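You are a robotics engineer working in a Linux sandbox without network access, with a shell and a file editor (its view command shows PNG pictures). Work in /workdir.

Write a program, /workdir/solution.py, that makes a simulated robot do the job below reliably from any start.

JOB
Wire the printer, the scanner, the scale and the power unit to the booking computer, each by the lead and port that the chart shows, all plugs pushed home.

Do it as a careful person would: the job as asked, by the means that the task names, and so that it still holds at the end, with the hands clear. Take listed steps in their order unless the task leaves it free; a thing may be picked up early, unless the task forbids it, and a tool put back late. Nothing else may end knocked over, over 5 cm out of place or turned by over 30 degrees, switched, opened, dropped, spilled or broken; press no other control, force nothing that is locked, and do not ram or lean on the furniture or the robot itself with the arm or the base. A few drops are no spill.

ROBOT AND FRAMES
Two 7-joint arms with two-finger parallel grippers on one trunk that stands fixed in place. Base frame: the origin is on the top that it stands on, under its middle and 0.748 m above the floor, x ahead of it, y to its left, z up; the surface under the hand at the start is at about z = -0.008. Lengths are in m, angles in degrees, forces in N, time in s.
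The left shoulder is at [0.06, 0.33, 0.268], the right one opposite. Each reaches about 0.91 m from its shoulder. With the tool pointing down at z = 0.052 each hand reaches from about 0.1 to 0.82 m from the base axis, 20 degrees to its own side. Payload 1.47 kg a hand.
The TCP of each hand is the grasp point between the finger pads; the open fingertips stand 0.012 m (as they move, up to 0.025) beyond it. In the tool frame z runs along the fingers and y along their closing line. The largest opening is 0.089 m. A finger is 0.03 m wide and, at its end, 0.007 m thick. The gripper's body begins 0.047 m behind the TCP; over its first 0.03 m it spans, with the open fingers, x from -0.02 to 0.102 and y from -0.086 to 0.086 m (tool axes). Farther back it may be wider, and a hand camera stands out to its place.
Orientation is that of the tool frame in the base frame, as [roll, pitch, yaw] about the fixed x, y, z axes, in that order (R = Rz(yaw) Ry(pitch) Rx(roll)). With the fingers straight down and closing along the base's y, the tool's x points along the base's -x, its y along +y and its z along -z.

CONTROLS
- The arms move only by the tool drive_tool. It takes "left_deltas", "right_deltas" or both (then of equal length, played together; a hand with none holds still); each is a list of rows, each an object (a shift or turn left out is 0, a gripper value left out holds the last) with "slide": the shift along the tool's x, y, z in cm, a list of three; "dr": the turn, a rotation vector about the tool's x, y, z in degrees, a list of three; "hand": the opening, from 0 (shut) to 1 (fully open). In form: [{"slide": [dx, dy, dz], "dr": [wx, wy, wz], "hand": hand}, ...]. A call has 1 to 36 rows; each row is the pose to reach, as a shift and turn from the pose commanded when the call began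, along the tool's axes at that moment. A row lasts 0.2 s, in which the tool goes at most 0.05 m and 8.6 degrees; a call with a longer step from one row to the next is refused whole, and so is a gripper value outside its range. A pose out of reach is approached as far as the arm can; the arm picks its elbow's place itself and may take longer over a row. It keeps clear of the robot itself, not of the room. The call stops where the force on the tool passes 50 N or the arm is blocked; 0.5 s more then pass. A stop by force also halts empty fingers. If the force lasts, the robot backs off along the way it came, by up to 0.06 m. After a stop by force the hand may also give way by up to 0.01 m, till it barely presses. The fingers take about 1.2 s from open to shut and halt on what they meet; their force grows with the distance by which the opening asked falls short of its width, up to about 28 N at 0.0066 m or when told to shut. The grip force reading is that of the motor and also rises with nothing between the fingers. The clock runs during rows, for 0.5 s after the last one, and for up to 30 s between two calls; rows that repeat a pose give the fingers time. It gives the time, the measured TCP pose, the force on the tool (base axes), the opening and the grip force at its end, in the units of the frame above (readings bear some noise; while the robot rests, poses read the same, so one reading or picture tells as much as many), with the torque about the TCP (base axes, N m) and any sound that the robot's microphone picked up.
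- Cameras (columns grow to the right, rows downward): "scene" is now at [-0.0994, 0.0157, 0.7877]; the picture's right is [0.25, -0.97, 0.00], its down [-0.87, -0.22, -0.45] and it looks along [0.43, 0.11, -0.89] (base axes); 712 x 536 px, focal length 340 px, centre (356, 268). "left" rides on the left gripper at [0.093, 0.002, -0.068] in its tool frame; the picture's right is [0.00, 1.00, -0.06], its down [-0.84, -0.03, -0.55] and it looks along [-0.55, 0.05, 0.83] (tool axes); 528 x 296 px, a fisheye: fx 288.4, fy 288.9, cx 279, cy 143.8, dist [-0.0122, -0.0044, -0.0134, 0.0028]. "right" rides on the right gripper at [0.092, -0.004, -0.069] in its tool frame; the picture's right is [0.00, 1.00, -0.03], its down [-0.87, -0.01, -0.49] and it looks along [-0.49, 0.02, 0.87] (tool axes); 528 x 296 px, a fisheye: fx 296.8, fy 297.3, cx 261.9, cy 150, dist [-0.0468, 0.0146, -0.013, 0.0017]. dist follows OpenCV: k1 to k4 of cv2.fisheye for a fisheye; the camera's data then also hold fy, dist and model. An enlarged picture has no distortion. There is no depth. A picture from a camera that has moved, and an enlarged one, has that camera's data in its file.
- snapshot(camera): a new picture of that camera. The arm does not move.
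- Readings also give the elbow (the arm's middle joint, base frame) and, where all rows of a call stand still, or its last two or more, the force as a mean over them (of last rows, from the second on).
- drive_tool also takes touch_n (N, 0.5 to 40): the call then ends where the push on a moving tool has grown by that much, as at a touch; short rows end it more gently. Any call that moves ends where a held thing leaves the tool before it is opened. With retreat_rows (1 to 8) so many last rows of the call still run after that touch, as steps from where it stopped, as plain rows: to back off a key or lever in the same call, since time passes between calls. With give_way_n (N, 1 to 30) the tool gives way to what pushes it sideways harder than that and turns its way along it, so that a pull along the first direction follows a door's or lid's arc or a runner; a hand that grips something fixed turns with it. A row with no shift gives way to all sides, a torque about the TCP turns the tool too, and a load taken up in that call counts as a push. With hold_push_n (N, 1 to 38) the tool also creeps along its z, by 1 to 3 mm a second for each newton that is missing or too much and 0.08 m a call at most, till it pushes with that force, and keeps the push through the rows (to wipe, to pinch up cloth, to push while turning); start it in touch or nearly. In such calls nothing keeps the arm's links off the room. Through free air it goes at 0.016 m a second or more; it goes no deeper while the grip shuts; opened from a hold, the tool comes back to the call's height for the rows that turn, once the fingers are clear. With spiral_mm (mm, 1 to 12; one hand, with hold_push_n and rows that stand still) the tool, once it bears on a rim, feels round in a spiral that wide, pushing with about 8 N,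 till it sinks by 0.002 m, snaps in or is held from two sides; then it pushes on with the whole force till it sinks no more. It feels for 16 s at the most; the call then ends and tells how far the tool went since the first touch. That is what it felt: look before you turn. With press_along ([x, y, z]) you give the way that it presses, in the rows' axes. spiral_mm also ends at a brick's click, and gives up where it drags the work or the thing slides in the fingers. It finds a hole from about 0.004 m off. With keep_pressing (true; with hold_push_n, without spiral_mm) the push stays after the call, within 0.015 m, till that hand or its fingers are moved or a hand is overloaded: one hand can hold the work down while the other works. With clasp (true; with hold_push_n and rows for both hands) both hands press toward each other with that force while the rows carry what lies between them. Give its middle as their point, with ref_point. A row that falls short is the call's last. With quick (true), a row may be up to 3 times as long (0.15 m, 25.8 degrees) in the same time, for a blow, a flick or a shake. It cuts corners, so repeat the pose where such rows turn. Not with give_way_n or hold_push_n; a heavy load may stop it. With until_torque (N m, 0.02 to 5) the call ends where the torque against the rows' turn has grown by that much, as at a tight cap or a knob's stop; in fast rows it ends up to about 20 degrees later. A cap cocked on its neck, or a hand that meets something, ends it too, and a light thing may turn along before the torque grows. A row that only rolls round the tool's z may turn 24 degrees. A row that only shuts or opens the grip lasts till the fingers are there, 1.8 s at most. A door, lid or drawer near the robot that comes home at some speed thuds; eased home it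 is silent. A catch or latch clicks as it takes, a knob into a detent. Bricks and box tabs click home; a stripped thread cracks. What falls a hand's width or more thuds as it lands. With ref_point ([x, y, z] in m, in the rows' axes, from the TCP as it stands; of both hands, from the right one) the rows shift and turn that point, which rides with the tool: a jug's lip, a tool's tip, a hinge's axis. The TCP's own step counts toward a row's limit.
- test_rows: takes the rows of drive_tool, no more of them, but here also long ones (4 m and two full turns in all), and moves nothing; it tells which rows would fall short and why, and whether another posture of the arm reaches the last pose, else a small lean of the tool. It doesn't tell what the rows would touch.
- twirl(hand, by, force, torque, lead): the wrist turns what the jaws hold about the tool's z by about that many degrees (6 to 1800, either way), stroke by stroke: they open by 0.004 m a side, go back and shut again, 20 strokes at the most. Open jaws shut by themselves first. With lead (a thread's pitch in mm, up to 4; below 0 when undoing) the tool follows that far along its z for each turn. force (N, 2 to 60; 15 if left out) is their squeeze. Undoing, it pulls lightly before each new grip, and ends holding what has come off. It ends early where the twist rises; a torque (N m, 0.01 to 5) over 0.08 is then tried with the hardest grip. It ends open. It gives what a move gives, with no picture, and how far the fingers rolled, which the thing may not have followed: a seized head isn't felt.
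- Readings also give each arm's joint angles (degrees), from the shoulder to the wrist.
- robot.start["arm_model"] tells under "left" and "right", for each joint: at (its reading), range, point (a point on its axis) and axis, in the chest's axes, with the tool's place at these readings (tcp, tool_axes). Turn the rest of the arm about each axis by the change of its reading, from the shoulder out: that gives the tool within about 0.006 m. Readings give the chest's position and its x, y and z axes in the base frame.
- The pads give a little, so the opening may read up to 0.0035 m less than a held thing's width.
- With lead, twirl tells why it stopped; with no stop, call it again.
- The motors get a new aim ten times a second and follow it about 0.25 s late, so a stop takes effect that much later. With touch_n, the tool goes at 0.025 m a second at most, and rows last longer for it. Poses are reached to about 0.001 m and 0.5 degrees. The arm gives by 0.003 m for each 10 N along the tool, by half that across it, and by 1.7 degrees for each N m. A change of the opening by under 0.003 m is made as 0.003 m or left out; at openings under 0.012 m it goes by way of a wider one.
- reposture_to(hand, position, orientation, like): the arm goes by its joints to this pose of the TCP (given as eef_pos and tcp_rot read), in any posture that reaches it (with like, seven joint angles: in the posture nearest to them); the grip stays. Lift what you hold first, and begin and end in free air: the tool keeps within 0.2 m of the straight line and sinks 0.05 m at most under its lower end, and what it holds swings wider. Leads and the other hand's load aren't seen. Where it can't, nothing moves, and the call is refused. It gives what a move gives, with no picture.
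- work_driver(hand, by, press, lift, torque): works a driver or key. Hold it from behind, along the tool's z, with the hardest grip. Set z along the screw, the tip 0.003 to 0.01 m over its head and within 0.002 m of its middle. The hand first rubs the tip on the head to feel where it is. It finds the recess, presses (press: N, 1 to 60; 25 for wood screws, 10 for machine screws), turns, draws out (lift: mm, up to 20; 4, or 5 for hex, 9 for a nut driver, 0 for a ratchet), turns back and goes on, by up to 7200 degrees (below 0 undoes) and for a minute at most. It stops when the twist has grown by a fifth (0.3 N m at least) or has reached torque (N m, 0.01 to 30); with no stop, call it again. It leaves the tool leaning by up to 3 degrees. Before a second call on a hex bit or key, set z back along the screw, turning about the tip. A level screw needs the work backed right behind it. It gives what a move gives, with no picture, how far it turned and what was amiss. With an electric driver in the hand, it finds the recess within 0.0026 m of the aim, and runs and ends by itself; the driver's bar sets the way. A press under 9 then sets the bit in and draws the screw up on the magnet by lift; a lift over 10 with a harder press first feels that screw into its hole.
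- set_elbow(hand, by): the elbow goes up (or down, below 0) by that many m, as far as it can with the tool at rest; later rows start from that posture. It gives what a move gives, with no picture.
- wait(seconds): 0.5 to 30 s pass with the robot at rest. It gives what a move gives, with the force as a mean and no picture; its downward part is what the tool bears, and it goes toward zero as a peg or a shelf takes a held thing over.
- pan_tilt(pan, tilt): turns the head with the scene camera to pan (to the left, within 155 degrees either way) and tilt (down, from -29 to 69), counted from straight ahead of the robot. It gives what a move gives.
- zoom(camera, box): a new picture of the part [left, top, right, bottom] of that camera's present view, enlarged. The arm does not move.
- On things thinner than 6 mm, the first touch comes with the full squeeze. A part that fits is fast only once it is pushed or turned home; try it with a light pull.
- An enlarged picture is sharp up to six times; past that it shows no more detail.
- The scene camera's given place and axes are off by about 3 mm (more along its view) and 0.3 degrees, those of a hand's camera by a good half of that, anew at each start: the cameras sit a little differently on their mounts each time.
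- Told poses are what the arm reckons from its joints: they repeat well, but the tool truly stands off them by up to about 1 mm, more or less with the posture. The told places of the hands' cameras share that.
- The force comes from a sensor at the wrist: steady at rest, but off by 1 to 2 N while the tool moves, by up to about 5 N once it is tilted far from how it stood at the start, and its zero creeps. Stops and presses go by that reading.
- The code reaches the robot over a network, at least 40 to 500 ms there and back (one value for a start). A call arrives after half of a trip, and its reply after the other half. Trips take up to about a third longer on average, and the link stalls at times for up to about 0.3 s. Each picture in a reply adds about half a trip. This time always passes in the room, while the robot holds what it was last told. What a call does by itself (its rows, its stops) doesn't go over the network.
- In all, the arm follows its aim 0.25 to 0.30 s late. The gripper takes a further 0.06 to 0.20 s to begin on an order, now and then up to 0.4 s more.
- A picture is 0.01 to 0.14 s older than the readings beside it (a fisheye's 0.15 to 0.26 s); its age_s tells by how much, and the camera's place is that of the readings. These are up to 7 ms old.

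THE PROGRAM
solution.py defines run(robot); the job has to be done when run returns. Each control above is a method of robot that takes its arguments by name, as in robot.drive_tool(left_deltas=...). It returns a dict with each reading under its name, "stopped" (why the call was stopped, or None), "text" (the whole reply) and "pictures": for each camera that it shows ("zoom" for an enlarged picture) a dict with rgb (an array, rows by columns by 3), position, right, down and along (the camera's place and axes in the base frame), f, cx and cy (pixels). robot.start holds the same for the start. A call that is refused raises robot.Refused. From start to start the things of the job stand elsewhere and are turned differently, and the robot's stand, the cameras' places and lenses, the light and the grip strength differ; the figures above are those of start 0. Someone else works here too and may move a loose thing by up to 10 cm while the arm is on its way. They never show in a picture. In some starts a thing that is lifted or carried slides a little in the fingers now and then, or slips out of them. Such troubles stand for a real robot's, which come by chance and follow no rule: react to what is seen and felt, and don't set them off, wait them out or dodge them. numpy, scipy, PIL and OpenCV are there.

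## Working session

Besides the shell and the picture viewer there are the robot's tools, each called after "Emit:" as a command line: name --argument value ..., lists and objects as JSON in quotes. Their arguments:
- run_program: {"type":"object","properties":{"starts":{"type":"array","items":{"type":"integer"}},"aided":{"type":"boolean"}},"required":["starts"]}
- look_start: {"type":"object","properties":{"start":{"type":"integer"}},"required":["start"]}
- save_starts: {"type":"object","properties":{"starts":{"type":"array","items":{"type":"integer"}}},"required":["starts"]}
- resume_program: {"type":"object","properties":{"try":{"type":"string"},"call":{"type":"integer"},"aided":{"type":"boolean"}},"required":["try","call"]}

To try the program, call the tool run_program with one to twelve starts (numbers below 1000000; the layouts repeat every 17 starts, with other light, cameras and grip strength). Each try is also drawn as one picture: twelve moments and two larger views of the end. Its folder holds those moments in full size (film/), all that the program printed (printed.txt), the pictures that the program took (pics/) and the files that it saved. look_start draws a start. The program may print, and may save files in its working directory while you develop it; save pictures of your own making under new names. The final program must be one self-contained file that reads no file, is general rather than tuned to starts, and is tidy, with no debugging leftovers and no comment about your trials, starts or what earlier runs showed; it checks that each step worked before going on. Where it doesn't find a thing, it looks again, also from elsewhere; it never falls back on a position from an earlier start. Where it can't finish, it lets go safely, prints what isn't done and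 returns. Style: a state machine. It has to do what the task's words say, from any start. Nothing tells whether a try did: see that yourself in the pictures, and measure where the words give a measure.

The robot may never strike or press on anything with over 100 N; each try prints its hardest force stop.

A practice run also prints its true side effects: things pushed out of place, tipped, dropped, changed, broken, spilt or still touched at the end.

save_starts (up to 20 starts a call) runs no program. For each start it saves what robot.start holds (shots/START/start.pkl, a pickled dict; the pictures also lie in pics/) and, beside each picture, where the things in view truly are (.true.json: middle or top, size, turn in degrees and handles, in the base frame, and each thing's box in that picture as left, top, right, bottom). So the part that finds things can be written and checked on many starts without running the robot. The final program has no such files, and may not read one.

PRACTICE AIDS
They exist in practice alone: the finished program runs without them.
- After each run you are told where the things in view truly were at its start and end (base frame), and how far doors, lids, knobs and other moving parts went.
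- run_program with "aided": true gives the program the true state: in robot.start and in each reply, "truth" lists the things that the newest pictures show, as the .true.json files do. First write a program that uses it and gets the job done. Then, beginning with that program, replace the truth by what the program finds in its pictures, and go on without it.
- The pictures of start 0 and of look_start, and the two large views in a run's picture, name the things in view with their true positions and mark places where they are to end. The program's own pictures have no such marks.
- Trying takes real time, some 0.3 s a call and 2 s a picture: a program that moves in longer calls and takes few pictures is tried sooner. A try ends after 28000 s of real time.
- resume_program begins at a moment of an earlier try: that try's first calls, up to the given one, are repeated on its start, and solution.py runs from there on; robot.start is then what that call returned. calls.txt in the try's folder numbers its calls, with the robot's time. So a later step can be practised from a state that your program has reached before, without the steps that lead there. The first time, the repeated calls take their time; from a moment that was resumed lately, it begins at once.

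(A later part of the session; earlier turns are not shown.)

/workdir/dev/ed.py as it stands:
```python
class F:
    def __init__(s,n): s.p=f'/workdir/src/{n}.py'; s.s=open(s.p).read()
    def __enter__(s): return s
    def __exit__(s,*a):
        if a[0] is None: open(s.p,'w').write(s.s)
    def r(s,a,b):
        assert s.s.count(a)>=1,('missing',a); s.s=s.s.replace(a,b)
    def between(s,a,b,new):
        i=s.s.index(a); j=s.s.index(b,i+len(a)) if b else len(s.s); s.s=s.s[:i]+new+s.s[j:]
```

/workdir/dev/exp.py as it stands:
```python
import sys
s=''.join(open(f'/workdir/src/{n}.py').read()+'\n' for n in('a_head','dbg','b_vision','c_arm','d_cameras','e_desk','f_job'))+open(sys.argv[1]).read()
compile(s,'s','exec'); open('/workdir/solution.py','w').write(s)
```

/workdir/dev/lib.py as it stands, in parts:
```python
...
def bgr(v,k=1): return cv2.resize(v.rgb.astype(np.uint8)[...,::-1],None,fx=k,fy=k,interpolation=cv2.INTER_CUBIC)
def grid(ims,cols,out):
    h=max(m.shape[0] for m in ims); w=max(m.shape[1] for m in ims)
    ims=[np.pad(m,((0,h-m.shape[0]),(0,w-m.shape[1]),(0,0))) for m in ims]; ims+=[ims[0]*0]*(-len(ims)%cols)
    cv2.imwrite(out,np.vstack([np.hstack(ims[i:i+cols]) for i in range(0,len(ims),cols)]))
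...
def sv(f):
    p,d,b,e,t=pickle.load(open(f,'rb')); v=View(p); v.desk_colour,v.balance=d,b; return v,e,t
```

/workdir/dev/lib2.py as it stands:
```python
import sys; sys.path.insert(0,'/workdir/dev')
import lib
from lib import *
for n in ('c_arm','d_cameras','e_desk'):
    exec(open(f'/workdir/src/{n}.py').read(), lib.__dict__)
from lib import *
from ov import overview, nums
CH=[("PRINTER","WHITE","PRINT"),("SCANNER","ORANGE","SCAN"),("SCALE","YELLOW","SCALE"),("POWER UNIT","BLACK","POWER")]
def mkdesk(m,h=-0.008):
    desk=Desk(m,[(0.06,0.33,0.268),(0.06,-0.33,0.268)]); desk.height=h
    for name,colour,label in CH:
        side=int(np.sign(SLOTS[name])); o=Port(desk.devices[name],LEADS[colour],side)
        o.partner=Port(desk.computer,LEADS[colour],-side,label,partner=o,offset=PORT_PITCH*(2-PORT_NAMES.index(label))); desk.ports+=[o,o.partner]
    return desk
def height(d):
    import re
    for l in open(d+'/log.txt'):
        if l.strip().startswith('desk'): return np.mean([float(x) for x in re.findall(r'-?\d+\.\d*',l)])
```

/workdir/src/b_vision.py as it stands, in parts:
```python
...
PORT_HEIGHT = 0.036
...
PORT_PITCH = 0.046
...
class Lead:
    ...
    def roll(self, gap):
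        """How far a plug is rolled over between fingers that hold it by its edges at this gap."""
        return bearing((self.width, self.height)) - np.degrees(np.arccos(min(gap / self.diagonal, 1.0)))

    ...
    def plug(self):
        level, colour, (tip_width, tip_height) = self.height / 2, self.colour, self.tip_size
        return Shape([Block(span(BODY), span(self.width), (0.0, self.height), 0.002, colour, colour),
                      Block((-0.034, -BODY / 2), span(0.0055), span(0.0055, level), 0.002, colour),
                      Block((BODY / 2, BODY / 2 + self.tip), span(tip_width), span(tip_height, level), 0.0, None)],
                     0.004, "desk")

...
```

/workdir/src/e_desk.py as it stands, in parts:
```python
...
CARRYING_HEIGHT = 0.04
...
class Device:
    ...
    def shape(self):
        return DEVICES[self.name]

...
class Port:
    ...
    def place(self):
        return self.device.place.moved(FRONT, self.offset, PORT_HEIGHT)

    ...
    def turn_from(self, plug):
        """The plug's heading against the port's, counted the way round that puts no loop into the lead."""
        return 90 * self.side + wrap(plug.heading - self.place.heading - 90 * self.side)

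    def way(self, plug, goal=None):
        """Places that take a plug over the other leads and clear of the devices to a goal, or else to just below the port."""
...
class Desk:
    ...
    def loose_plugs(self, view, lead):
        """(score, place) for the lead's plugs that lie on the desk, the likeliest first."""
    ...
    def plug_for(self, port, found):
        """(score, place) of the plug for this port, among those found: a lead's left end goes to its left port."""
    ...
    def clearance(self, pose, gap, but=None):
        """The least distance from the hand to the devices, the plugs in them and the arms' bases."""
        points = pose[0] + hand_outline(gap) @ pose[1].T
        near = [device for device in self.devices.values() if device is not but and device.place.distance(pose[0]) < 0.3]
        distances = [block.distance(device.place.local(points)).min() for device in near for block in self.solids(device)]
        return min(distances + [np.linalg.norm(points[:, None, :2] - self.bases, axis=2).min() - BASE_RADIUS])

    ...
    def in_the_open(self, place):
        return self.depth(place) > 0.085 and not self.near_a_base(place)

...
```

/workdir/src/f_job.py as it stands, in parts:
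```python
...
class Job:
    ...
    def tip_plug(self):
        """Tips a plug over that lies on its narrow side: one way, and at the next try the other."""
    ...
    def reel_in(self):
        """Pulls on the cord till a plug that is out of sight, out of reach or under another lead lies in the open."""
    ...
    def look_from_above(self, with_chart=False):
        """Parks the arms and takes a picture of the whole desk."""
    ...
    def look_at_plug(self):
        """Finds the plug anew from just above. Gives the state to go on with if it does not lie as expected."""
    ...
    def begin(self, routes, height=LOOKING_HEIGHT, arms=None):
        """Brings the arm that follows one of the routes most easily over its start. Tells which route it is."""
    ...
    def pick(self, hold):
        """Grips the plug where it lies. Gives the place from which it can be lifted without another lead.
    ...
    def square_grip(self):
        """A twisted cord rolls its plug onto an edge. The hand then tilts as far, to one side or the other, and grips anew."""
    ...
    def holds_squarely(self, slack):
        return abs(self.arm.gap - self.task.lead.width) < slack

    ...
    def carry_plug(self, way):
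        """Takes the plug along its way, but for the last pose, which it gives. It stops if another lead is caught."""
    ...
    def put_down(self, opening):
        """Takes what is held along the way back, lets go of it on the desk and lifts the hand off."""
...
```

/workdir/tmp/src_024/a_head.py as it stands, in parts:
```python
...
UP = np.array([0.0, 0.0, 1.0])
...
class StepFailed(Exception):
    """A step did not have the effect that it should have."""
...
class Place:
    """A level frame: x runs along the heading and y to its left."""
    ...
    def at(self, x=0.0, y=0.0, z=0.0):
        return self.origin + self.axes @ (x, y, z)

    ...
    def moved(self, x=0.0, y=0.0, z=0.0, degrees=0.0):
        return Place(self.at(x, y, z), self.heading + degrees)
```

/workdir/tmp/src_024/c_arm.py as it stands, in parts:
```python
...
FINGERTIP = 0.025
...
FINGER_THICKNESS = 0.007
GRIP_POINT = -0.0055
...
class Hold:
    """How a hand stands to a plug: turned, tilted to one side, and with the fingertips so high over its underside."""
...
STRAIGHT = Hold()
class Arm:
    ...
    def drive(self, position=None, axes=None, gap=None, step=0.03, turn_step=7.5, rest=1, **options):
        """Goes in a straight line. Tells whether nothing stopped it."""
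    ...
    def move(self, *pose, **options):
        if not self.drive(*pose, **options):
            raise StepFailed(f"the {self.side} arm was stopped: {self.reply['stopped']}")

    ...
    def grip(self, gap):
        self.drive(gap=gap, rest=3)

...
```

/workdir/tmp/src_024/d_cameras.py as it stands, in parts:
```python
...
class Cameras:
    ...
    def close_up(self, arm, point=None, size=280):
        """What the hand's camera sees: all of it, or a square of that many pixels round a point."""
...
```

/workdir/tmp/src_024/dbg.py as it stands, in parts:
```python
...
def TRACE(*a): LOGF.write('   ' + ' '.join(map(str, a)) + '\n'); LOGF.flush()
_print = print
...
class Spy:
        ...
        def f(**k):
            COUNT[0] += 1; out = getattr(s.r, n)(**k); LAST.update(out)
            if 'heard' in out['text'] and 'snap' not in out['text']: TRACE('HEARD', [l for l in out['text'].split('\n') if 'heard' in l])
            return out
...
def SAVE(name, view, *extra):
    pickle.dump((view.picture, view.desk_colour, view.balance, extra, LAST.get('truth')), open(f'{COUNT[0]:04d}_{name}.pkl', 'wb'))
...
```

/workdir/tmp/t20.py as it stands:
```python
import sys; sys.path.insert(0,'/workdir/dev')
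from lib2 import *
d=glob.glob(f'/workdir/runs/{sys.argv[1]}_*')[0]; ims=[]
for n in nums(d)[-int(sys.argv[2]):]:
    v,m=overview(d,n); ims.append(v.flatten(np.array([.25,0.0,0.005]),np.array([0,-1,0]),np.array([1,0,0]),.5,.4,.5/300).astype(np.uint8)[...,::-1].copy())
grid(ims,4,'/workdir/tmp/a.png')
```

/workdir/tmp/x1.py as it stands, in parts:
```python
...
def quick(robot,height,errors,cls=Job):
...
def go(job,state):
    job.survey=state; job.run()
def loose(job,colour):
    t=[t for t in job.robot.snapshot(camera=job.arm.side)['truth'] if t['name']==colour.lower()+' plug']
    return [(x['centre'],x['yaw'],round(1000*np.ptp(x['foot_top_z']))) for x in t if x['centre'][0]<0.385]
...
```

Emit:
resume_program --try "025_start28" --call 722 --aided true

```text
start 28: the program ran to its end; ended at 1504 s after 170 calls; force stops 0; side effects: none; picture: runs/029_start28/film.png
truly, at the start (base frame, m): white lead middle [0.164, 0.122, -0.005]; white plug middle [0.235, 0.321, -0.002], turned 14.0 degrees; white plug middle [0.18, -0.078, -0.002], turned -142.0 degrees; orange lead middle [0.292, 0.166, -0.005]; orange plug middle [0.305, 0.356, -0.002], turned -29.0 degrees; orange plug middle [0.314, -0.026, -0.002], turned 157.0 degrees; yellow lead middle [0.346, -0.072, -0.004]; yellow plug middle [0.388, 0.122, -0.001], turned -26.0 degrees; yellow plug middle [0.325, -0.271, -0.001], turned 165.0 degrees; black lead middle [0.25, -0.107, -0.004]; black plug middle [0.255, 0.138, -0.001], turned -5.0 degrees; black plug middle [0.25, -0.351, -0.001], turned -179.0 degrees; desk scanner middle [0.406, 0.244, 0.075], turned -90.0 degrees; desk scale middle [0.445, -0.187, 0.028], turned -95.0 degrees; waybill printer middle [0.422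, 0.406, 0.048], turned -111.0 degrees; booking computer middle [0.474, 0.045, 0.024], turned -92.0 degrees
truly, at the end (base frame, m): white lead middle [0.303, 0.263, 0.009]; white plug middle [0.414, 0.374, 0.028], turned -91.0 degrees; white plug middle [0.408, 0.139, 0.028], turned -92.0 degrees; orange lead middle [0.305, 0.15, 0.01]; orange plug middle [0.411, 0.238, 0.028], turned -92.0 degrees; orange plug middle [0.405, 0.047, 0.028], turned -92.0 degrees; yellow lead middle [0.268, -0.062, 0.007]; yellow plug middle [0.171, 0.1, 0.002], turned 8.0 degrees; yellow plug middle [0.4, -0.188, 0.028], turned -93.0 degrees; black lead middle [0.289, -0.177, 0.008]; black plug middle [0.402, -0.045, 0.028], turned -92.0 degrees; black plug middle [0.394, -0.323, 0.028], turned -92.0 degrees
clear [0.1454724529682584, 0.07149579899232594]
gap 0.0141 [([0.088, -0.05, 0.001], -17.0, 17)]
[0.4, 0.1, 0.3, 0.2, 0.4, 0.2, 0.2, 0.5, 0.2, 0.1, 0.5, 0.3, 0.1, 0.4, 0.2, 0.4, 1.2, 2.4]
down [([0.171, 0.126, 0.002], -47.0, 17)]
open [([0.179, 0.112, 0.002], 11.0, 20)]
off [([0.18, 0.111, 0.003], 8.0, 21)]
clear [0.05639812720782713, 0.05639812720782713]
gap 0.0141 [([0.181, 0.111, 0.001], -16.0, 18)]
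[0.4, 0.7, 0.6, 0.5, 0.1, 0.5, 0.8, 0.2, 0.5, 0.1, 0.3, 0.5, 0.8, 0.9, 0.6, 0.9, 0.9, 1.2, 2.3]
down [([0.171, 0.125, 0.01], 30.0, 21)]
open [([0.171, 0.1, 0.002], 8.0, 21)]
off [([0.171, 0.1, 0.002], 8.0, 21)]
clear [0.15324229558304586, 0.07728526734923688]
neither arm gets there
```

```bash
cd /workdir && python tmp/t20.py 029 5 && python - <<'E'
import cv2; a=cv2.imread('/workdir/tmp/a.png'); cv2.imwrite('/workdir/tmp/a.png',a[:a.shape[0]//2])
E
```

```text
(no output)
```

View /workdir/tmp/a.png

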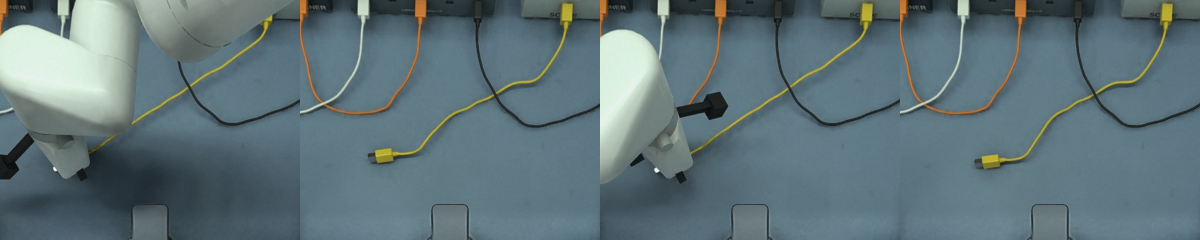

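```bash
cd /workdir && cat > tmp/e.py <<'E'
import sys; sys.path.insert(0,'/workdir/dev')
from ed import F
with F('e_desk') as f:
    f.r("""    on_its_side: bool = False
    tipping: float = -48.0
""","")
    f.r('''or else to just below the port."""
        port, lead = self.place, self.lead
''','''or else to just below the port.

        A plug that is to be laid down stays low, as a cord that gets a kink in the air rolls its plug over.
        """
        port, lead, height = self.place, self.lead, CARRYING_HEIGHT / (2 if goal else 1)
''')
    f.r("raised[:, 2] = CARRYING_HEIGHT - PORT_HEIGHT","raised[:, 2] = height - PORT_HEIGHT")
with F('f_job') as f:
    f.r("""        if port.on_its_side:
            return self.tip_plug
""","")
    f.between("    def tip_plug(self):","    def reel_in(self):","")
    f.r("""            port.on_its_side = self.arm.gap < lead.width
""","")
    f.r("middle = PORT_PITCH / 2 * any(","middle = (PORT_PITCH / 2 if device is desk.computer else 0.029) * any(")
    f.r("if self.arm.gap > lead.width and not lead.round_port:","if not lead.round_port:")
    f.between("        roll = min(lead.roll(arm.gap), 25.0)","    def holds_squarely",'''        roll = lead.roll(arm.gap) if arm.gap > lead.width else 55.0
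        sine, cosine = np.sin(np.radians(roll)), np.cos(np.radians(roll))
        middle = self.plug.at(GRIP_POINT, 0.0, (lead.width * sine + lead.height * cosine) / 2 - 0.001 * sine)
        for tilt in np.interp(roll, (0, 20, 55), (0, 20, 35)) * np.array([1, -1]):
            axes = Hold(tilt=tilt).at(self.plug)[1]
            lowest = STRAIGHT.tips / 2 + (lead.opening / 2 + FINGER_THICKNESS) * abs(axes[2, 1])
            past_middle = (middle[2] - self.plug.origin[2] - lowest) / -axes[2, 2]
            pose = middle + (past_middle - FINGERTIP) * axes[:, 2], axes
            if not self.holds_squarely(0.0007) and self.desk.clearance(pose, lead.opening) > 0.002:
                arm.grip(lead.opening)
                arm.move(pose[0] + 0.003 * UP, axes, turn_step=4.0, touch_n=10)
                arm.drive(*pose, rest=2, touch_n=4)
                arm.grip(0.0)
                self.hold = Hold(tips=lead.height / 2 - past_middle + (arm.position - pose[0])[2])
                TRACE("tilt", round(tilt), "gap", arm.gap, "tips", round(self.hold.tips * 1000, 1))
                for lift in (0.008, -0.008):
                    arm.move(arm.aim[0] + lift * UP, rest=3)
                TRACE("then", arm.gap)

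''')
E
python tmp/e.py; cat src/t_quick.py - > tmp/x1.py <<'E'
def run(robot):
    job=quick(robot,-0.008,[(0,-2.1,2.6),(0,.4,2.1),(-13.5,-2)]); desk=job.desk
    port=next(p for p in desk.ports if not p.filled); lead=port.lead
    for over in (20,50,80,110):
      try:
        job.look_from_above(); job.task=port
        job.plug=desk.plug_for(port,desk.loose_plugs(desk.view,lead))[1]
        a=port.partner.place
        goal=Place(a.at(-0.06,0,-PORT_HEIGHT),a.heading+122).moved(0.27,degrees=over).moved(0.05)
        hs=[Hold(d) for d in (0,180)]
        h=hs[job.begin([[h.at(p) for p in port.way(job.plug,goal)] for h in hs])]; job.look_at_plug(); arm=job.arm
        _print('lies',loose(job,'yellow'))
        p=job.pick(h); _print('gap',arm.gap,h.degrees)
        if h.degrees==0 and over>20:
            job.square_grip(); _print('sq',arm.gap); arm.grip(lead.opening); arm.move(*h.at(job.plug)); arm.grip(0); job.hold=h
        job.way_back=[job.carry_plug(port.way(p,goal))]; job.put_down(lead.opening); _print(over,'off',loose(job,'yellow'))
      except StepFailed as e: _print(e); job.arm.grip(0.03)
    job.look_from_above()
E
python dev/exp.py tmp/x1.py
```

```text
(no output)
```

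Emit:
resume_program --try "025_start28" --call 722 --aided true

```text
start 28: the program ran to its end; ended at 1501 s after 151 calls; force stops 1, the hardest at 50 N; side effects: none; picture: runs/030_start28/film.png
truly, at the start (base frame, m): white lead middle [0.164, 0.122, -0.005]; white plug middle [0.235, 0.321, -0.002], turned 14.0 degrees; white plug middle [0.18, -0.078, -0.002], turned -142.0 degrees; orange lead middle [0.292, 0.166, -0.005]; orange plug middle [0.305, 0.356, -0.002], turned -29.0 degrees; orange plug middle [0.314, -0.026, -0.002], turned 157.0 degrees; yellow lead middle [0.346, -0.072, -0.004]; yellow plug middle [0.388, 0.122, -0.001], turned -26.0 degrees; yellow plug middle [0.325, -0.271, -0.001], turned 165.0 degrees; black lead middle [0.25, -0.107, -0.004]; black plug middle [0.255, 0.138, -0.001], turned -5.0 degrees; black plug middle [0.25, -0.351, -0.001], turned -179.0 degrees; desk scanner middle [0.406, 0.244, 0.075], turned -90.0 degrees; desk scale middle [0.445, -0.187, 0.028], turned -95.0 degrees; waybill printer middle [0.422, 0.406, 0.048], turned -111.0 degrees; booking computer middle [0.474, 0.045, 0.024], turned -92.0 degrees
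truly, at the end (base frame, m): white lead middle [0.303, 0.263, 0.009]; white plug middle [0.414, 0.374, 0.028], turned -91.0 degrees; white plug middle [0.408, 0.139, 0.028], turned -92.0 degrees; orange lead middle [0.305, 0.15, 0.01]; orange plug middle [0.411, 0.238, 0.028], turned -92.0 degrees; orange plug middle [0.405, 0.047, 0.028], turned -92.0 degrees; yellow lead middle [0.269, -0.071, 0.007]; yellow plug middle [0.134, 0.05, -0.001], turned 66.0 degrees; yellow plug middle [0.4, -0.188, 0.028], turned -92.0 degrees; black lead middle [0.289, -0.177, 0.008]; black plug middle [0.402, -0.045, 0.028], turned -92.0 degrees; black plug middle [0.394, -0.323, 0.028], turned -92.0 degrees
lies [([0.09, -0.05, 0.001], -7.0, 18)]
gap 0.0141 180
20 off [([0.177, 0.078, 0.038], 34.0, 20)]
lies [([0.157, 0.041, 0.001], -29.0, 17)]
gap 0.0141 0
sq 0.0
the plug is not in the fingers by itself
lies [([0.178, 0.04, 0.001], -54.0, 17)]
gap 0.0141 0
the left arm was stopped: stopped in row 3 (left hand): the held thing left the tool; the commanded pose is now the measured one
lies [([0.181, 0.039, 0.001], -55.0, 17)]
gap 0.0141 180
110 off [([0.181, 0.004, 0.034], -162.0, 26)]
```

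```bash
cd /workdir && grep "tilt\|then" runs/030_start28/log.txt; python tmp/t20.py 030 4
```

```text
   tilt 35 gap 0.0 tips 14.5
   then 0.0
   tilt -35 gap 0.0 tips 12.6
   then 0.0
   tilt 35 gap 0.0 tips 13.4
```

View /workdir/tmp/a.png

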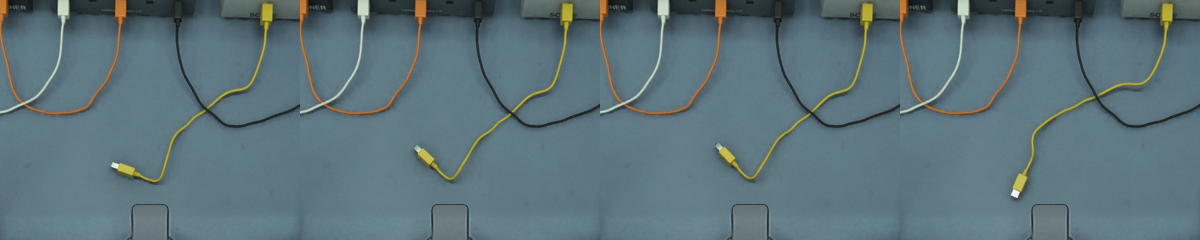

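```bash
cd /workdir && cat > tmp/e.py <<'E'
import sys; sys.path.insert(0,'/workdir/dev')
from ed import F
with F('e_desk') as f:
    f.r("""    shifted: bool = False
""","""    shifted: bool = False
    kinked: bool = False
""")
    f.r("    def pulls(self, port, plug):",'''    def unbending_places(self, port, plug):
        """Places for a plug at which its cord lies drawn out and is bent sharply away from the port."""
        anchor = port.partner.place.moved(-0.06, 0.0, -PORT_HEIGHT)
        bends = [anchor.moved(degrees=port.side * degrees).at(0.27) for degrees in (122, 110, 135)] * bool(port.partner.filled)
        places = [Place(bend, port.place.heading + port.side * 230).moved(0.05) for bend in bends + [plug.at(-0.05)]]
        return [place for place in places if self.in_the_open(place)]

    def pulls(self, port, plug):''')
with F('f_job') as f:
    f.between("        roll = lead.roll(arm.gap) if","    def holds_squarely",'''        roll = min(lead.roll(arm.gap), 25.0)
        sine, cosine = np.sin(np.radians(roll)), np.cos(np.radians(roll))
        middle = self.plug.at(GRIP_POINT, 0.0, (lead.width * sine + lead.height * cosine) / 2)
        tips = (STRAIGHT.tips + ((lead.opening - lead.width) / 2 + FINGER_THICKNESS) * sine) / cosine
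        for tilt in (roll, -roll):
            axes = Hold(tilt=tilt).at(self.plug)[1]
            pose = middle - (FINGERTIP + tips - lead.height / 2) * axes[:, 2], axes
            if not self.holds_squarely(0.0007) and self.desk.clearance(pose, lead.opening) > 0.002:
                arm.grip(lead.opening)
                arm.move(*pose, turn_step=4.0, rest=2, touch_n=10)
                arm.grip(0.0)
                self.hold = Hold(tips=tips + (arm.position - pose[0])[2])
                TRACE("tilt", round(tilt), "gap", arm.gap, "tips", round(self.hold.tips * 1000, 1))
                arm.move(pose[0] + 0.008 * UP, rest=3)
                arm.move(pose[0])

''')
    f.r("""        if not lead.round_port:
            self.square_grip()
""","""        if self.arm.gap > lead.width and not lead.round_port:
            self.square_grip()
        if not (lead.round_port or self.holds_squarely(0.002)):
            port.kinked, port.awkward = True, False
            raise StepFailed("the cord has rolled the plug over")
""")
    f.r("if self.jammed or not desk.has_room","if self.jammed or port.kinked or not desk.has_room")
    f.r("""        options = list(itertools.product(goals""","""        if port.kinked and port.side * port.turn_from(self.plug) < 140:
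            goals = desk.unbending_places(port, self.plug) or goals
        port.kinked = False
        options = list(itertools.product(goals""")
    f.r("""            self.arm.grip(self.arm.gap + 0.012)
""","""            self.let_go(self.arm.gap + 0.012)
""")
    f.r("""        arm.grip(opening)
        arm.move(arm.aim[0] - 0.04 * axes[:, 2], step=0.01)
""",'''        self.let_go(opening)

    def let_go(self, opening):
        """Opens the fingers and lifts them off. Above the cords they open wider, so that a springy lead does not stay between them."""
        arm = self.arm
        arm.grip(opening)
        arm.drive(arm.aim[0] + 0.006 * UP)
        for gap in (0.06, 0.05, 0.04):
            if gap > opening and self.desk.clearance(arm.aim, gap) > 0.004:
                arm.drive(arm.aim[0] + gap / 2 * abs(arm.aim[1][2, 1]) * UP, gap=gap, rest=3)
                break
        arm.drive(arm.aim[0] + 0.03 * UP, step=0.01)
''')
E
python tmp/e.py; cat src/t_quick.py - > tmp/x1.py <<'E'
def run(robot):
    job=quick(robot,-0.008,[(0,-2.1,2.6),(0,.4,2.1),(-13.5,-2)]); go(job,job.choose)
E
python dev/exp.py tmp/x1.py
```

```text
(no output)
```

Emit:
resume_program --try "025_start28" --call 722 --aided true

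```text
start 28: the program ran to its end; ended at 1922 s after 397 calls; force stops 0; side effects: none; picture: runs/031_start28/film.png
truly, at the start (base frame, m): white lead middle [0.164, 0.122, -0.005]; white plug middle [0.235, 0.321, -0.002], turned 14.0 degrees; white plug middle [0.18, -0.078, -0.002], turned -142.0 degrees; orange lead middle [0.292, 0.166, -0.005]; orange plug middle [0.305, 0.356, -0.002], turned -29.0 degrees; orange plug middle [0.314, -0.026, -0.002], turned 157.0 degrees; yellow lead middle [0.346, -0.072, -0.004]; yellow plug middle [0.388, 0.122, -0.001], turned -26.0 degrees; yellow plug middle [0.325, -0.271, -0.001], turned 165.0 degrees; black lead middle [0.25, -0.107, -0.004]; black plug middle [0.255, 0.138, -0.001], turned -5.0 degrees; black plug middle [0.25, -0.351, -0.001], turned -179.0 degrees; desk scanner middle [0.406, 0.244, 0.075], turned -90.0 degrees; desk scale middle [0.445, -0.187, 0.028], turned -95.0 degrees; waybill printer middle [0.422, 0.406, 0.048], turned -111.0 degrees; booking computer middle [0.474, 0.045, 0.024], turned -92.0 degrees
truly, at the end (base frame, m): white lead middle [0.303, 0.263, 0.009]; white plug middle [0.414, 0.374, 0.028], turned -91.0 degrees; white plug middle [0.408, 0.139, 0.028], turned -92.0 degrees; orange lead middle [0.305, 0.15, 0.01]; orange plug middle [0.411, 0.238, 0.028], turned -92.0 degrees; orange plug middle [0.405, 0.047, 0.028], turned -92.0 degrees; yellow lead middle [0.3, -0.081, 0.006]; yellow plug middle [0.175, 0.015, 0.001], turned 66.0 degrees; yellow plug middle [0.4, -0.188, 0.028], turned -92.0 degrees; black lead middle [0.289, -0.179, 0.008]; black plug middle [0.402, -0.045, 0.028], turned -92.0 degrees; black plug middle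 [0.394, -0.323, 0.028], turned -92.0 degrees
24 YELLOW>COMPUTER fetch_plug: the cord has rolled the plug over
131 YELLOW>COMPUTER fetch_plug: a pose is out of the left arm's reach
193 YELLOW>COMPUTER fetch_plug: the plug is not squarely in the fingers
220 YELLOW>COMPUTER fetch_plug: the cord has rolled the plug over
273 YELLOW>COMPUTER fetch_plug: the cord has rolled the plug over
328 YELLOW>COMPUTER fetch_plug: the cord has rolled the plug over
383 YELLOW>COMPUTER fetch_plug: the cord has rolled the plug over
394  Not done: the YELLOW lead at the COMPUTER.
```

```bash
cd /workdir && N=2500 python dev/lg.py 031 28 10 10000 | sed 's/PORT[A-Za-z ]*True | //g'; python tmp/t20.py 031 4
```

```text
== 28 (layout 11) 
12 Y>COMPU: R1 gap 0.0141 | !cord has rolled plug over | 
35 Y>COMPU: SHIFT R1 hold 327 (180, 0) [-233 -0] 228 | gap 0.0141 | gap 0.0141 | 
66 Y>COMPU: L0 short:row 10: the arm would meet the robot's body;  | R3f short:row 10: joint 7 at its end  | SHIFT L0 hold 239 (0, 0) [-175 -45] 52 | 
111 Y>COMPU: L0 gap 0.0216 | tilt 25 gap 0.0164 tips 8.0 | 131 REACH | !a pose is out of left arm's reach | 
142 Y>COMPU: REEL R0 reel [0.145 -0.029 -0.008] [0.127 -0.035 0] | cord gap 0.0027 | 
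169 Y>COMPU: L0 gap 0.0208 | tilt 20 gap 0.0181 tips 7.7 | gap 0.016 | !plug is not squarely in fingers | 
207 Y>COMPU: L0 gap 0.0141 | !cord has rolled plug over | 
231 Y>COMPU: SHIFT L0 hold 270 (0, 0) [-233 -0] 228 | gap 0.0141 | gap 0.0141 | 
261 Y>COMPU: L0 plug 0.48 [-1 -0] 4 T[-1.3 -1.4 1] -28.3 90 | gap 0.0141 | !cord has rolled plug over | 
284 Y>COMPU: SHIFT L0 plug 0.48 [1 0] 4 T[-1.1 -1.9 1] -29.6 90 | hold 241 (0, 0) [-220 -45] 70 | gap 0.0141 | gap 0.0141 | 
315 Y>COMPU: L0 plug 0.55 [2 -2] 1 T[0.1 0.7 1] -23.4 90 | gap 0.0141 | !cord has rolled plug over | 
339 Y>COMPU: SHIFT L0 plug 0.52 [2 -2] 0 T[0.1 1.3 1] -21.5 90 | hold 254 (0, 0) [-233 -0] 228 | gap 0.0141 | gap 0.0141 | 
370 Y>COMPU: L0 plug 0.5 [0 -0] 3 T[-1 -1.1 1] -18.4 90 | gap 0.0141 | !cord has rolled plug over | !YELLOW lead at COMPUTER. |  394 t1920
```

```bash
cd /workdir && python dev/ov.py 031 28; python tmp/t20.py 031 13;  python - <<'E'
import cv2; a=cv2.imread('/workdir/tmp/a.png'); cv2.imwrite('/workdir/tmp/a.png',a[:a.shape[0]//2])
E
grep -n "131 " runs/031_start28/log.txt | cut -c1-300
```

```text
[783, 784, 787, 791, 795, 818, 849, 895, 926, 953, 991, 1015, 1045, 1068, 1099, 1123, 1154, 1178]
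56:     131 l [117.5, 25.2, 24.4] e [4.2, -0.8, 0.3] F [0.6, -0.7, -0.2] 0.0256  ["left hand out of reach, approached as far as the arm can: row 12 (row 12: the arm would meet the robot's body; short by 0.003 m and 6.0 degrees)"]
58:131 t1479 recover YELLOW>COMPUTER
```

View /workdir/tmp/a.png

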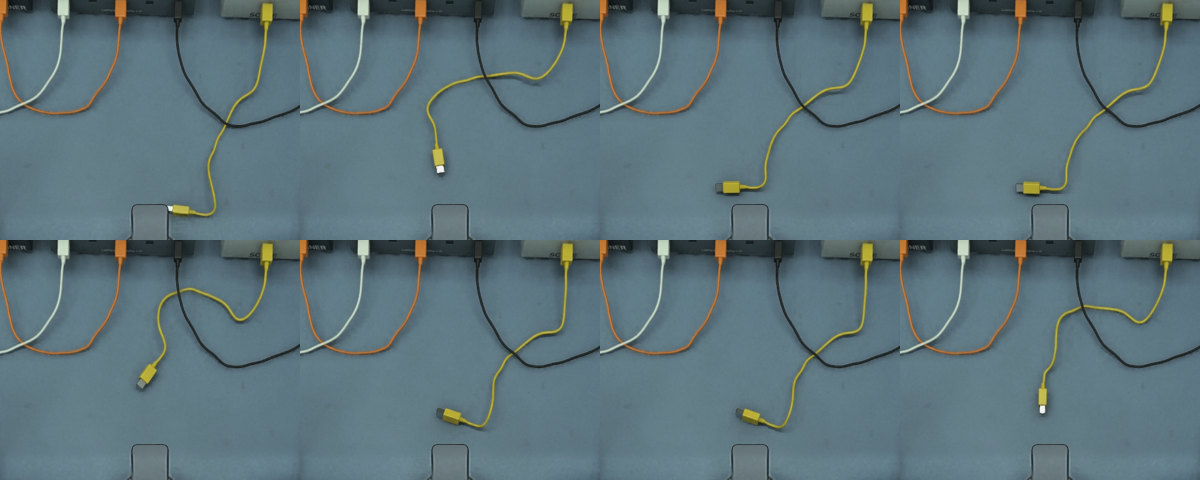

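```bash
cd /workdir && cat > tmp/e.py <<'E'
import sys; sys.path.insert(0,'/workdir/dev')
from ed import F
with F('f_job') as f:
    f.between("    def square_grip(self):","    def holds_squarely",'''    def square_grip(self):
        """A bent cord may roll its plug onto an edge or a side. Held high up and pressed on the desk, it turns in the fingers."""
        arm, lead = self.arm, self.task.lead
        tips = lead.width * np.sin(np.radians(min(lead.roll(arm.gap), 30.0)))
        arm.grip(lead.opening)
        arm.move(*Hold(tips=np.clip(tips, 0.003, lead.height - 0.0045)).at(self.plug), rest=2)
        arm.grip(0.0)
        self.press_flat()

    def press_flat(self):
        arm, free = self.arm, self.arm.force
        log = []
        for _ in range(15):
            log.append(f"{(arm.position - self.plug.origin)[2] * 1000 - 25:.1f}:{(arm.force - free)[2]:.0f}:{arm.gap * 1000:.1f}")
            if (arm.force - free)[2] > (5 if self.holds_squarely(0.0004) else 36):
                break
            arm.drive(arm.aim[0] - 0.0015 * UP)
        TRACE("flat", " ".join(log))
        self.hold = Hold(tips=(arm.position - self.plug.origin)[2] - FINGERTIP)
        arm.move(arm.position + 0.003 * UP, arm.aim[1])

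''')
E
python tmp/e.py; cat src/t_quick.py - > tmp/x1.py <<'E'
def run(robot):
    job=quick(robot,-0.008,[(0,-2.1,2.6),(0,.4,2.1),(-13.5,-2)]); desk=job.desk
    port=next(p for p in desk.ports if not p.filled); lead=port.lead
    for t0,t1,tips in ((25,-28,0.0095),(-25,28,0.0095),(30,-25,0.011),(-30,25,0.011)):
      try:
        job.look_from_above(); job.task=port
        job.plug=desk.plug_for(port,desk.loose_plugs(desk.view,lead))[1]
        job.begin([[Hold(0,t,0.01).at(job.plug) for t in (0,t0,t1)]]); job.look_at_plug(); arm=job.arm
        _print('lies',loose(job,'yellow'))
        job.pick(STRAIGHT); g=arm.gap
        if job.holds_squarely(0.0005): job.let_go(0.026); break
        if g<lead.width:
            def pose(t,lift=0): return Hold(0,t,tips+lift).at(job.plug)
            arm.grip(0.024); arm.move(*pose(t0),turn_step=4,rest=2,touch_n=10); arm.grip(0); a=arm.gap,(arm.position-pose(t0)[0]).round(4),loose(job,'yellow'); SAVE('a',job.cameras.close_up(arm,job.plug.at(0,0,.01),130))
            arm.move(*pose(t0,.005)); arm.move(*pose(t1,.005),turn_step=4,rest=2); _print(t0,g,*a,arm.gap); SAVE('b',job.cameras.close_up(arm,job.plug.at(0,0,.01),130))
            job.press_flat(); _print(' ',loose(job,'yellow')); SAVE('c',job.cameras.close_up(arm,job.plug.at(0,0,.01),130))
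            arm.move(*pose(0,.003),turn_step=4,rest=2); job.press_flat()
        else: job.square_grip()
        _print('  end',arm.gap,job.hold.tips,loose(job,'yellow')); SAVE('d',job.cameras.close_up(arm,job.plug.at(0,0,.01),130))
        job.let_go(0.026)
      except StepFailed as e: _print(e); job.let_go(0.03)
E
python dev/exp.py tmp/x1.py; grep -n snapshot runs/031_start28/calls.txt | tail -14 | tr '\n' ' '
```

```text
734:734 1266.0 s snapshot 757:757 1303.9 s snapshot 788:788 1357.7 s snapshot 831:831 1440.6 s snapshot 862:862 1491.4 s snapshot 889:889 1540.0 s snapshot 927:927 1611.4 s snapshot 951:951 1650.0 s snapshot 981:981 1703.6 s snapshot 1004:1004 1738.1 s snapshot 1035:1035 1789.5 s snapshot 1059:1059 1827.4 s snapshot 1090:1090 1884.1 s snapshot 1114:1114 1920.6 s snapshot 
```

Emit:
resume_program --try "031_start28" --call 889 --aided true

```text
start 28: the program ran to its end; ended at 1806 s after 188 calls; force stops 1, the hardest at 66 N; side effects: none; picture: runs/032_start28/film.png
truly, at the start (base frame, m): white lead middle [0.164, 0.122, -0.005]; white plug middle [0.235, 0.321, -0.002], turned 14.0 degrees; white plug middle [0.18, -0.078, -0.002], turned -142.0 degrees; orange lead middle [0.292, 0.166, -0.005]; orange plug middle [0.305, 0.356, -0.002], turned -29.0 degrees; orange plug middle [0.314, -0.026, -0.002], turned 157.0 degrees; yellow lead middle [0.346, -0.072, -0.004]; yellow plug middle [0.388, 0.122, -0.001], turned -26.0 degrees; yellow plug middle [0.325, -0.271, -0.001], turned 165.0 degrees; black lead middle [0.25, -0.107, -0.004]; black plug middle [0.255, 0.138, -0.001], turned -5.0 degrees; black plug middle [0.25, -0.351, -0.001], turned -179.0 degrees; desk scanner middle [0.406, 0.244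, 0.075], turned -90.0 degrees; desk scale middle [0.445, -0.187, 0.028], turned -95.0 degrees; waybill printer middle [0.422, 0.406, 0.048], turned -111.0 degrees; booking computer middle [0.474, 0.045, 0.024], turned -92.0 degrees
truly, at the end (base frame, m): white lead middle [0.303, 0.263, 0.009]; white plug middle [0.408, 0.139, 0.028], turned -92.0 degrees; orange lead middle [0.305, 0.15, 0.01]; orange plug middle [0.411, 0.238, 0.028], turned -92.0 degrees; orange plug middle [0.405, 0.047, 0.028], turned -92.0 degrees; yellow lead middle [0.242, -0.107, 0.008]; yellow plug middle [0.09, -0.037, 0.003], turned 37.0 degrees; yellow plug middle [0.4, -0.188, 0.028], turned -92.0 degrees; black lead middle [0.289, -0.178, 0.008]; black plug middle [0.402, -0.045, 0.028], turned -92.0 degrees; black plug middle [0.394, -0.323, 0.028], turned -92.0 degrees; booking computer middle [0.474, 0.045, 0.024], turned -92.0 degrees; desk scale middle [0.467, -0.19, 0.028], turned -92.0 degrees
lies [([0.096, -0.028, 0.003], 33.0, 22)]
  end 0.0195 0.000899999999999998 [([0.096, -0.03, 0.004], 34.0, 18)]
lies [([0.095, -0.031, 0.003], 33.0, 22)]
  end 0.0189 0.000899999999999998 [([0.095, -0.033, 0.004], 35.0, 17)]
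lies [([0.093, -0.034, 0.003], 35.0, 22)]
  end 0.0168 0.0028000000000000004 [([0.094, -0.034, 0.002], 36.0, 14)]
lies [([0.092, -0.036, 0.003], 36.0, 21)]
  end 0.0172 0.002599999999999998 [([0.092, -0.036, 0.002], 37.0, 14)]
```

Emit:
resume_program --try "031_start28" --call 981 --aided true

```text
start 28: the program ran to its end; ended at 1945 s after 169 calls; force stops 1, the hardest at 61 N; side effects: none; picture: runs/033_start28/film.png
truly, at the start (base frame, m): white lead middle [0.164, 0.122, -0.005]; white plug middle [0.235, 0.321, -0.002], turned 14.0 degrees; white plug middle [0.18, -0.078, -0.002], turned -142.0 degrees; orange lead middle [0.292, 0.166, -0.005]; orange plug middle [0.305, 0.356, -0.002], turned -29.0 degrees; orange plug middle [0.314, -0.026, -0.002], turned 157.0 degrees; yellow lead middle [0.346, -0.072, -0.004]; yellow plug middle [0.388, 0.122, -0.001], turned -26.0 degrees; yellow plug middle [0.325, -0.271, -0.001], turned 165.0 degrees; black lead middle [0.25, -0.107, -0.004]; black plug middle [0.255, 0.138, -0.001], turned -5.0 degrees; black plug middle [0.25, -0.351, -0.001], turned -179.0 degrees; desk scanner middle [0.406, 0.244, 0.075], turned -90.0 degrees; desk scale middle [0.445, -0.187, 0.028], turned -95.0 degrees; waybill printer middle [0.422, 0.406, 0.048], turned -111.0 degrees; booking computer middle [0.474, 0.045, 0.024], turned -92.0 degrees
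truly, at the end (base frame, m): white lead middle [0.303, 0.263, 0.009]; white plug middle [0.408, 0.139, 0.028], turned -92.0 degrees; orange lead middle [0.305, 0.15, 0.01]; orange plug middle [0.405, 0.047, 0.028], turned -92.0 degrees; yellow lead middle [0.243, -0.106, 0.007]; yellow plug middle [0.092, -0.037, 0.003], turned 36.0 degrees; yellow plug middle [0.4, -0.188, 0.028], turned -92.0 degrees; black lead middle [0.289, -0.178, 0.008]; black plug middle [0.402, -0.045, 0.028], turned -92.0 degrees; black plug middle [0.394, -0.323, 0.028], turned -92.0 degrees; booking computer middle [0.474, 0.045, 0.024], turned -92.0 degrees; desk scale middle [0.467, -0.19, 0.028], turned -92.0 degrees
lies [([0.099, -0.027, 0.003], 30.0, 21)]
  end 0.0172 0.000899999999999998 [([0.1, -0.028, 0.004], 31.0, 15)]
lies [([0.098, -0.028, 0.003], 32.0, 22)]
  end 0.0172 0.000899999999999998 [([0.098, -0.03, 0.005], 32.0, 14)]
lies [([0.096, -0.03, 0.003], 33.0, 21)]
  end 0.0172 0.0034000000000000002 [([0.097, -0.033, 0.003], 34.0, 14)]
lies [([0.095, -0.034, 0.003], 35.0, 21)]
  end 0.0172 0.000899999999999998 [([0.094, -0.035, 0.005], 36.0, 15)]
```

```bash
cd /workdir && grep -h "flat" runs/032_start28/log.txt; echo; grep -h "flat" runs/033_start28/log.txt
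```

```text
   flat 7.9:0:22.1 7.9:2:22.1 7.9:8:22.1 7.9:10:22.1 8.1:16:22.1 8.1:17:22.1 8.1:22:22.1 7.9:25:22.1 7.8:30:22.1 7.8:32:22.1 0.9:20:19.5 0.9:22:19.5 0.9:28:19.5 0.9:30:19.5 0.9:36:19.5
   flat 7.7:0:22.1 7.7:3:22.1 7.7:8:22.1 7.7:11:22.1 7.4:15:22.1 7.4:17:22.1 7.4:22:22.1 7.4:25:22.1 1.0:1:19.1 0.9:6:19.1 0.9:8:18.9 0.9:11:18.9 0.9:16:18.9 0.9:19:18.9 0.9:24:18.9
   flat 9.2:0:19.5 9.2:5:19.5 9.2:7:19.5 9.2:12:19.5 8.9:15:19.5 2.9:4:16.8 2.8:7:16.8
   flat 9.0:0:19.5 9.0:3:19.5 9.0:8:19.5 8.9:11:19.5 8.9:15:19.5 7.7:14:19.5 2.6:11:17.2

   flat 7.9:0:22.1 7.9:3:22.1 7.9:5:22.1 7.9:10:22.1 7.8:12:22.1 7.8:17:22.1 7.8:20:22.1 0.9:9:17.2
   flat 8.0:0:22.1 8.0:3:22.1 8.0:8:22.1 8.0:10:22.1 8.1:16:22.1 8.1:19:22.1 8.0:23:22.1 7.9:25:22.1 1.0:2:17.2 0.9:6:17.2
   flat 9.4:0:19.5 9.4:4:19.5 9.4:7:19.5 9.3:12:19.5 9.3:18:19.5 6.7:11:18.9 3.4:9:17.2
   flat 7.9:0:22.1 7.9:3:22.1 7.9:8:22.1 7.9:11:22.1 7.9:15:22.1 7.8:18:22.1 7.8:23:22.1 7.4:24:22.1 0.9:12:17.2
```

```bash
cd /workdir && cat > tmp/e.py <<'E'
import sys; sys.path.insert(0,'/workdir/dev')
from ed import F
with F('f_job') as f:
    f.r("tips = lead.width * np.sin(np.radians(min(lead.roll(arm.gap), 30.0)))","tips = 0.003 + lead.width * np.sin(np.radians(lead.roll(arm.gap)))")
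    f.r("np.clip(tips, 0.003, lead.height - 0.0045)","min(tips, lead.height - 0.0042)")
    f.r("else 36):","else 30):")
E
python tmp/e.py; python dev/exp.py tmp/x1.py
```

```text
(no output)
```

Emit:
resume_program --try "031_start28" --call 1114 --aided true

```text
start 28: the program crashed; ended at 2010 s after 59 calls; force stops 0; side effects: none; picture: runs/034_start28/film.png
truly, at the start (base frame, m): white lead middle [0.164, 0.122, -0.005]; white plug middle [0.235, 0.321, -0.002], turned 14.0 degrees; white plug middle [0.18, -0.078, -0.002], turned -142.0 degrees; orange lead middle [0.292, 0.166, -0.005]; orange plug middle [0.305, 0.356, -0.002], turned -29.0 degrees; orange plug middle [0.314, -0.026, -0.002], turned 157.0 degrees; yellow lead middle [0.346, -0.072, -0.004]; yellow plug middle [0.388, 0.122, -0.001], turned -26.0 degrees; yellow plug middle [0.325, -0.271, -0.001], turned 165.0 degrees; black lead middle [0.25, -0.107, -0.004]; black plug middle [0.255, 0.138, -0.001], turned -5.0 degrees; black plug middle [0.25, -0.351, -0.001], turned -179.0 degrees; desk scanner middle [0.406, 0.244, 0.075], turned -90.0 degrees; desk scale middle [0.445, -0.187, 0.028], turned -95.0 degrees; waybill printer middle [0.422, 0.406, 0.048], turned -111.0 degrees; booking computer middle [0.474, 0.045, 0.024], turned -92.0 degrees
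truly, at the end (base frame, m): white lead middle [0.303, 0.263, 0.009]; white plug middle [0.414, 0.374, 0.028], turned -91.0 degrees; white plug middle [0.408, 0.139, 0.028], turned -92.0 degrees; orange lead middle [0.305, 0.15, 0.01]; orange plug middle [0.411, 0.238, 0.028], turned -92.0 degrees; orange plug middle [0.405, 0.047, 0.028], turned -92.0 degrees; yellow lead middle [0.237, -0.105, 0.007]; yellow plug middle [0.088, -0.017, 0.002], turned 26.0 degrees; yellow plug middle [0.4, -0.188, 0.028], turned -92.0 degrees; black lead middle [0.289, -0.178, 0.009]; black plug middle [0.402, -0.045, 0.028], turned -92.0 degrees; black plug middle [0.394, -0.323, 0.028], turned -92.0 degrees; desk scale middle [0.467, -0.19, 0.028], turned -92.0 degrees; power unit middle [0.463, -0.325, 0.027], turned -92.0 degrees; booking computer middle [0.474, 0.045, 0.024], turned -92.0 degrees; wiring chart middle [0.629, -0.024, 0.125], turned -91.0 degrees
lies [([0.088, -0.017, 0.001], 25.0, 18)]
  end 0.0172 0.0030999999999999986 [([0.088, -0.017, 0.002], 26.0, 15)]
lies [([0.088, -0.017, 0.002], 26.0, 20)]
Traceback (most recent call last):
  File "solution.py", line 1880, in run
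    job.pick(STRAIGHT); g=arm.gap
    ~~~~~~~~^^^^^^^^^^
  File "solution.py", line 1736, in pick
    arm, port, lead, forward = self.arm, self.task, self.task.lead, self.plug.axes[:, 0]
                                                                    ^^^^^^^^^^^^^^
AttributeError: 'NoneType' object has no attribute 'axes'
```

```bash
cd /workdir && grep -h "flat" runs/034_start28/log.txt; python - <<'E'
import sys; sys.path.insert(0,'/workdir/dev')
from lib2 import *
grid([cv2.resize(bgr(sv(f)[0]),(170,170)) for f in sorted(glob.glob('/workdir/runs/034_start28/*_[abcd].pkl'))],8,'/workdir/tmp/a.png')
E
```

```text
   flat 6.4:0:19.1 6.5:5:18.9 6.5:8:18.9 3.1:3:17.2 3.1:6:17.2
```

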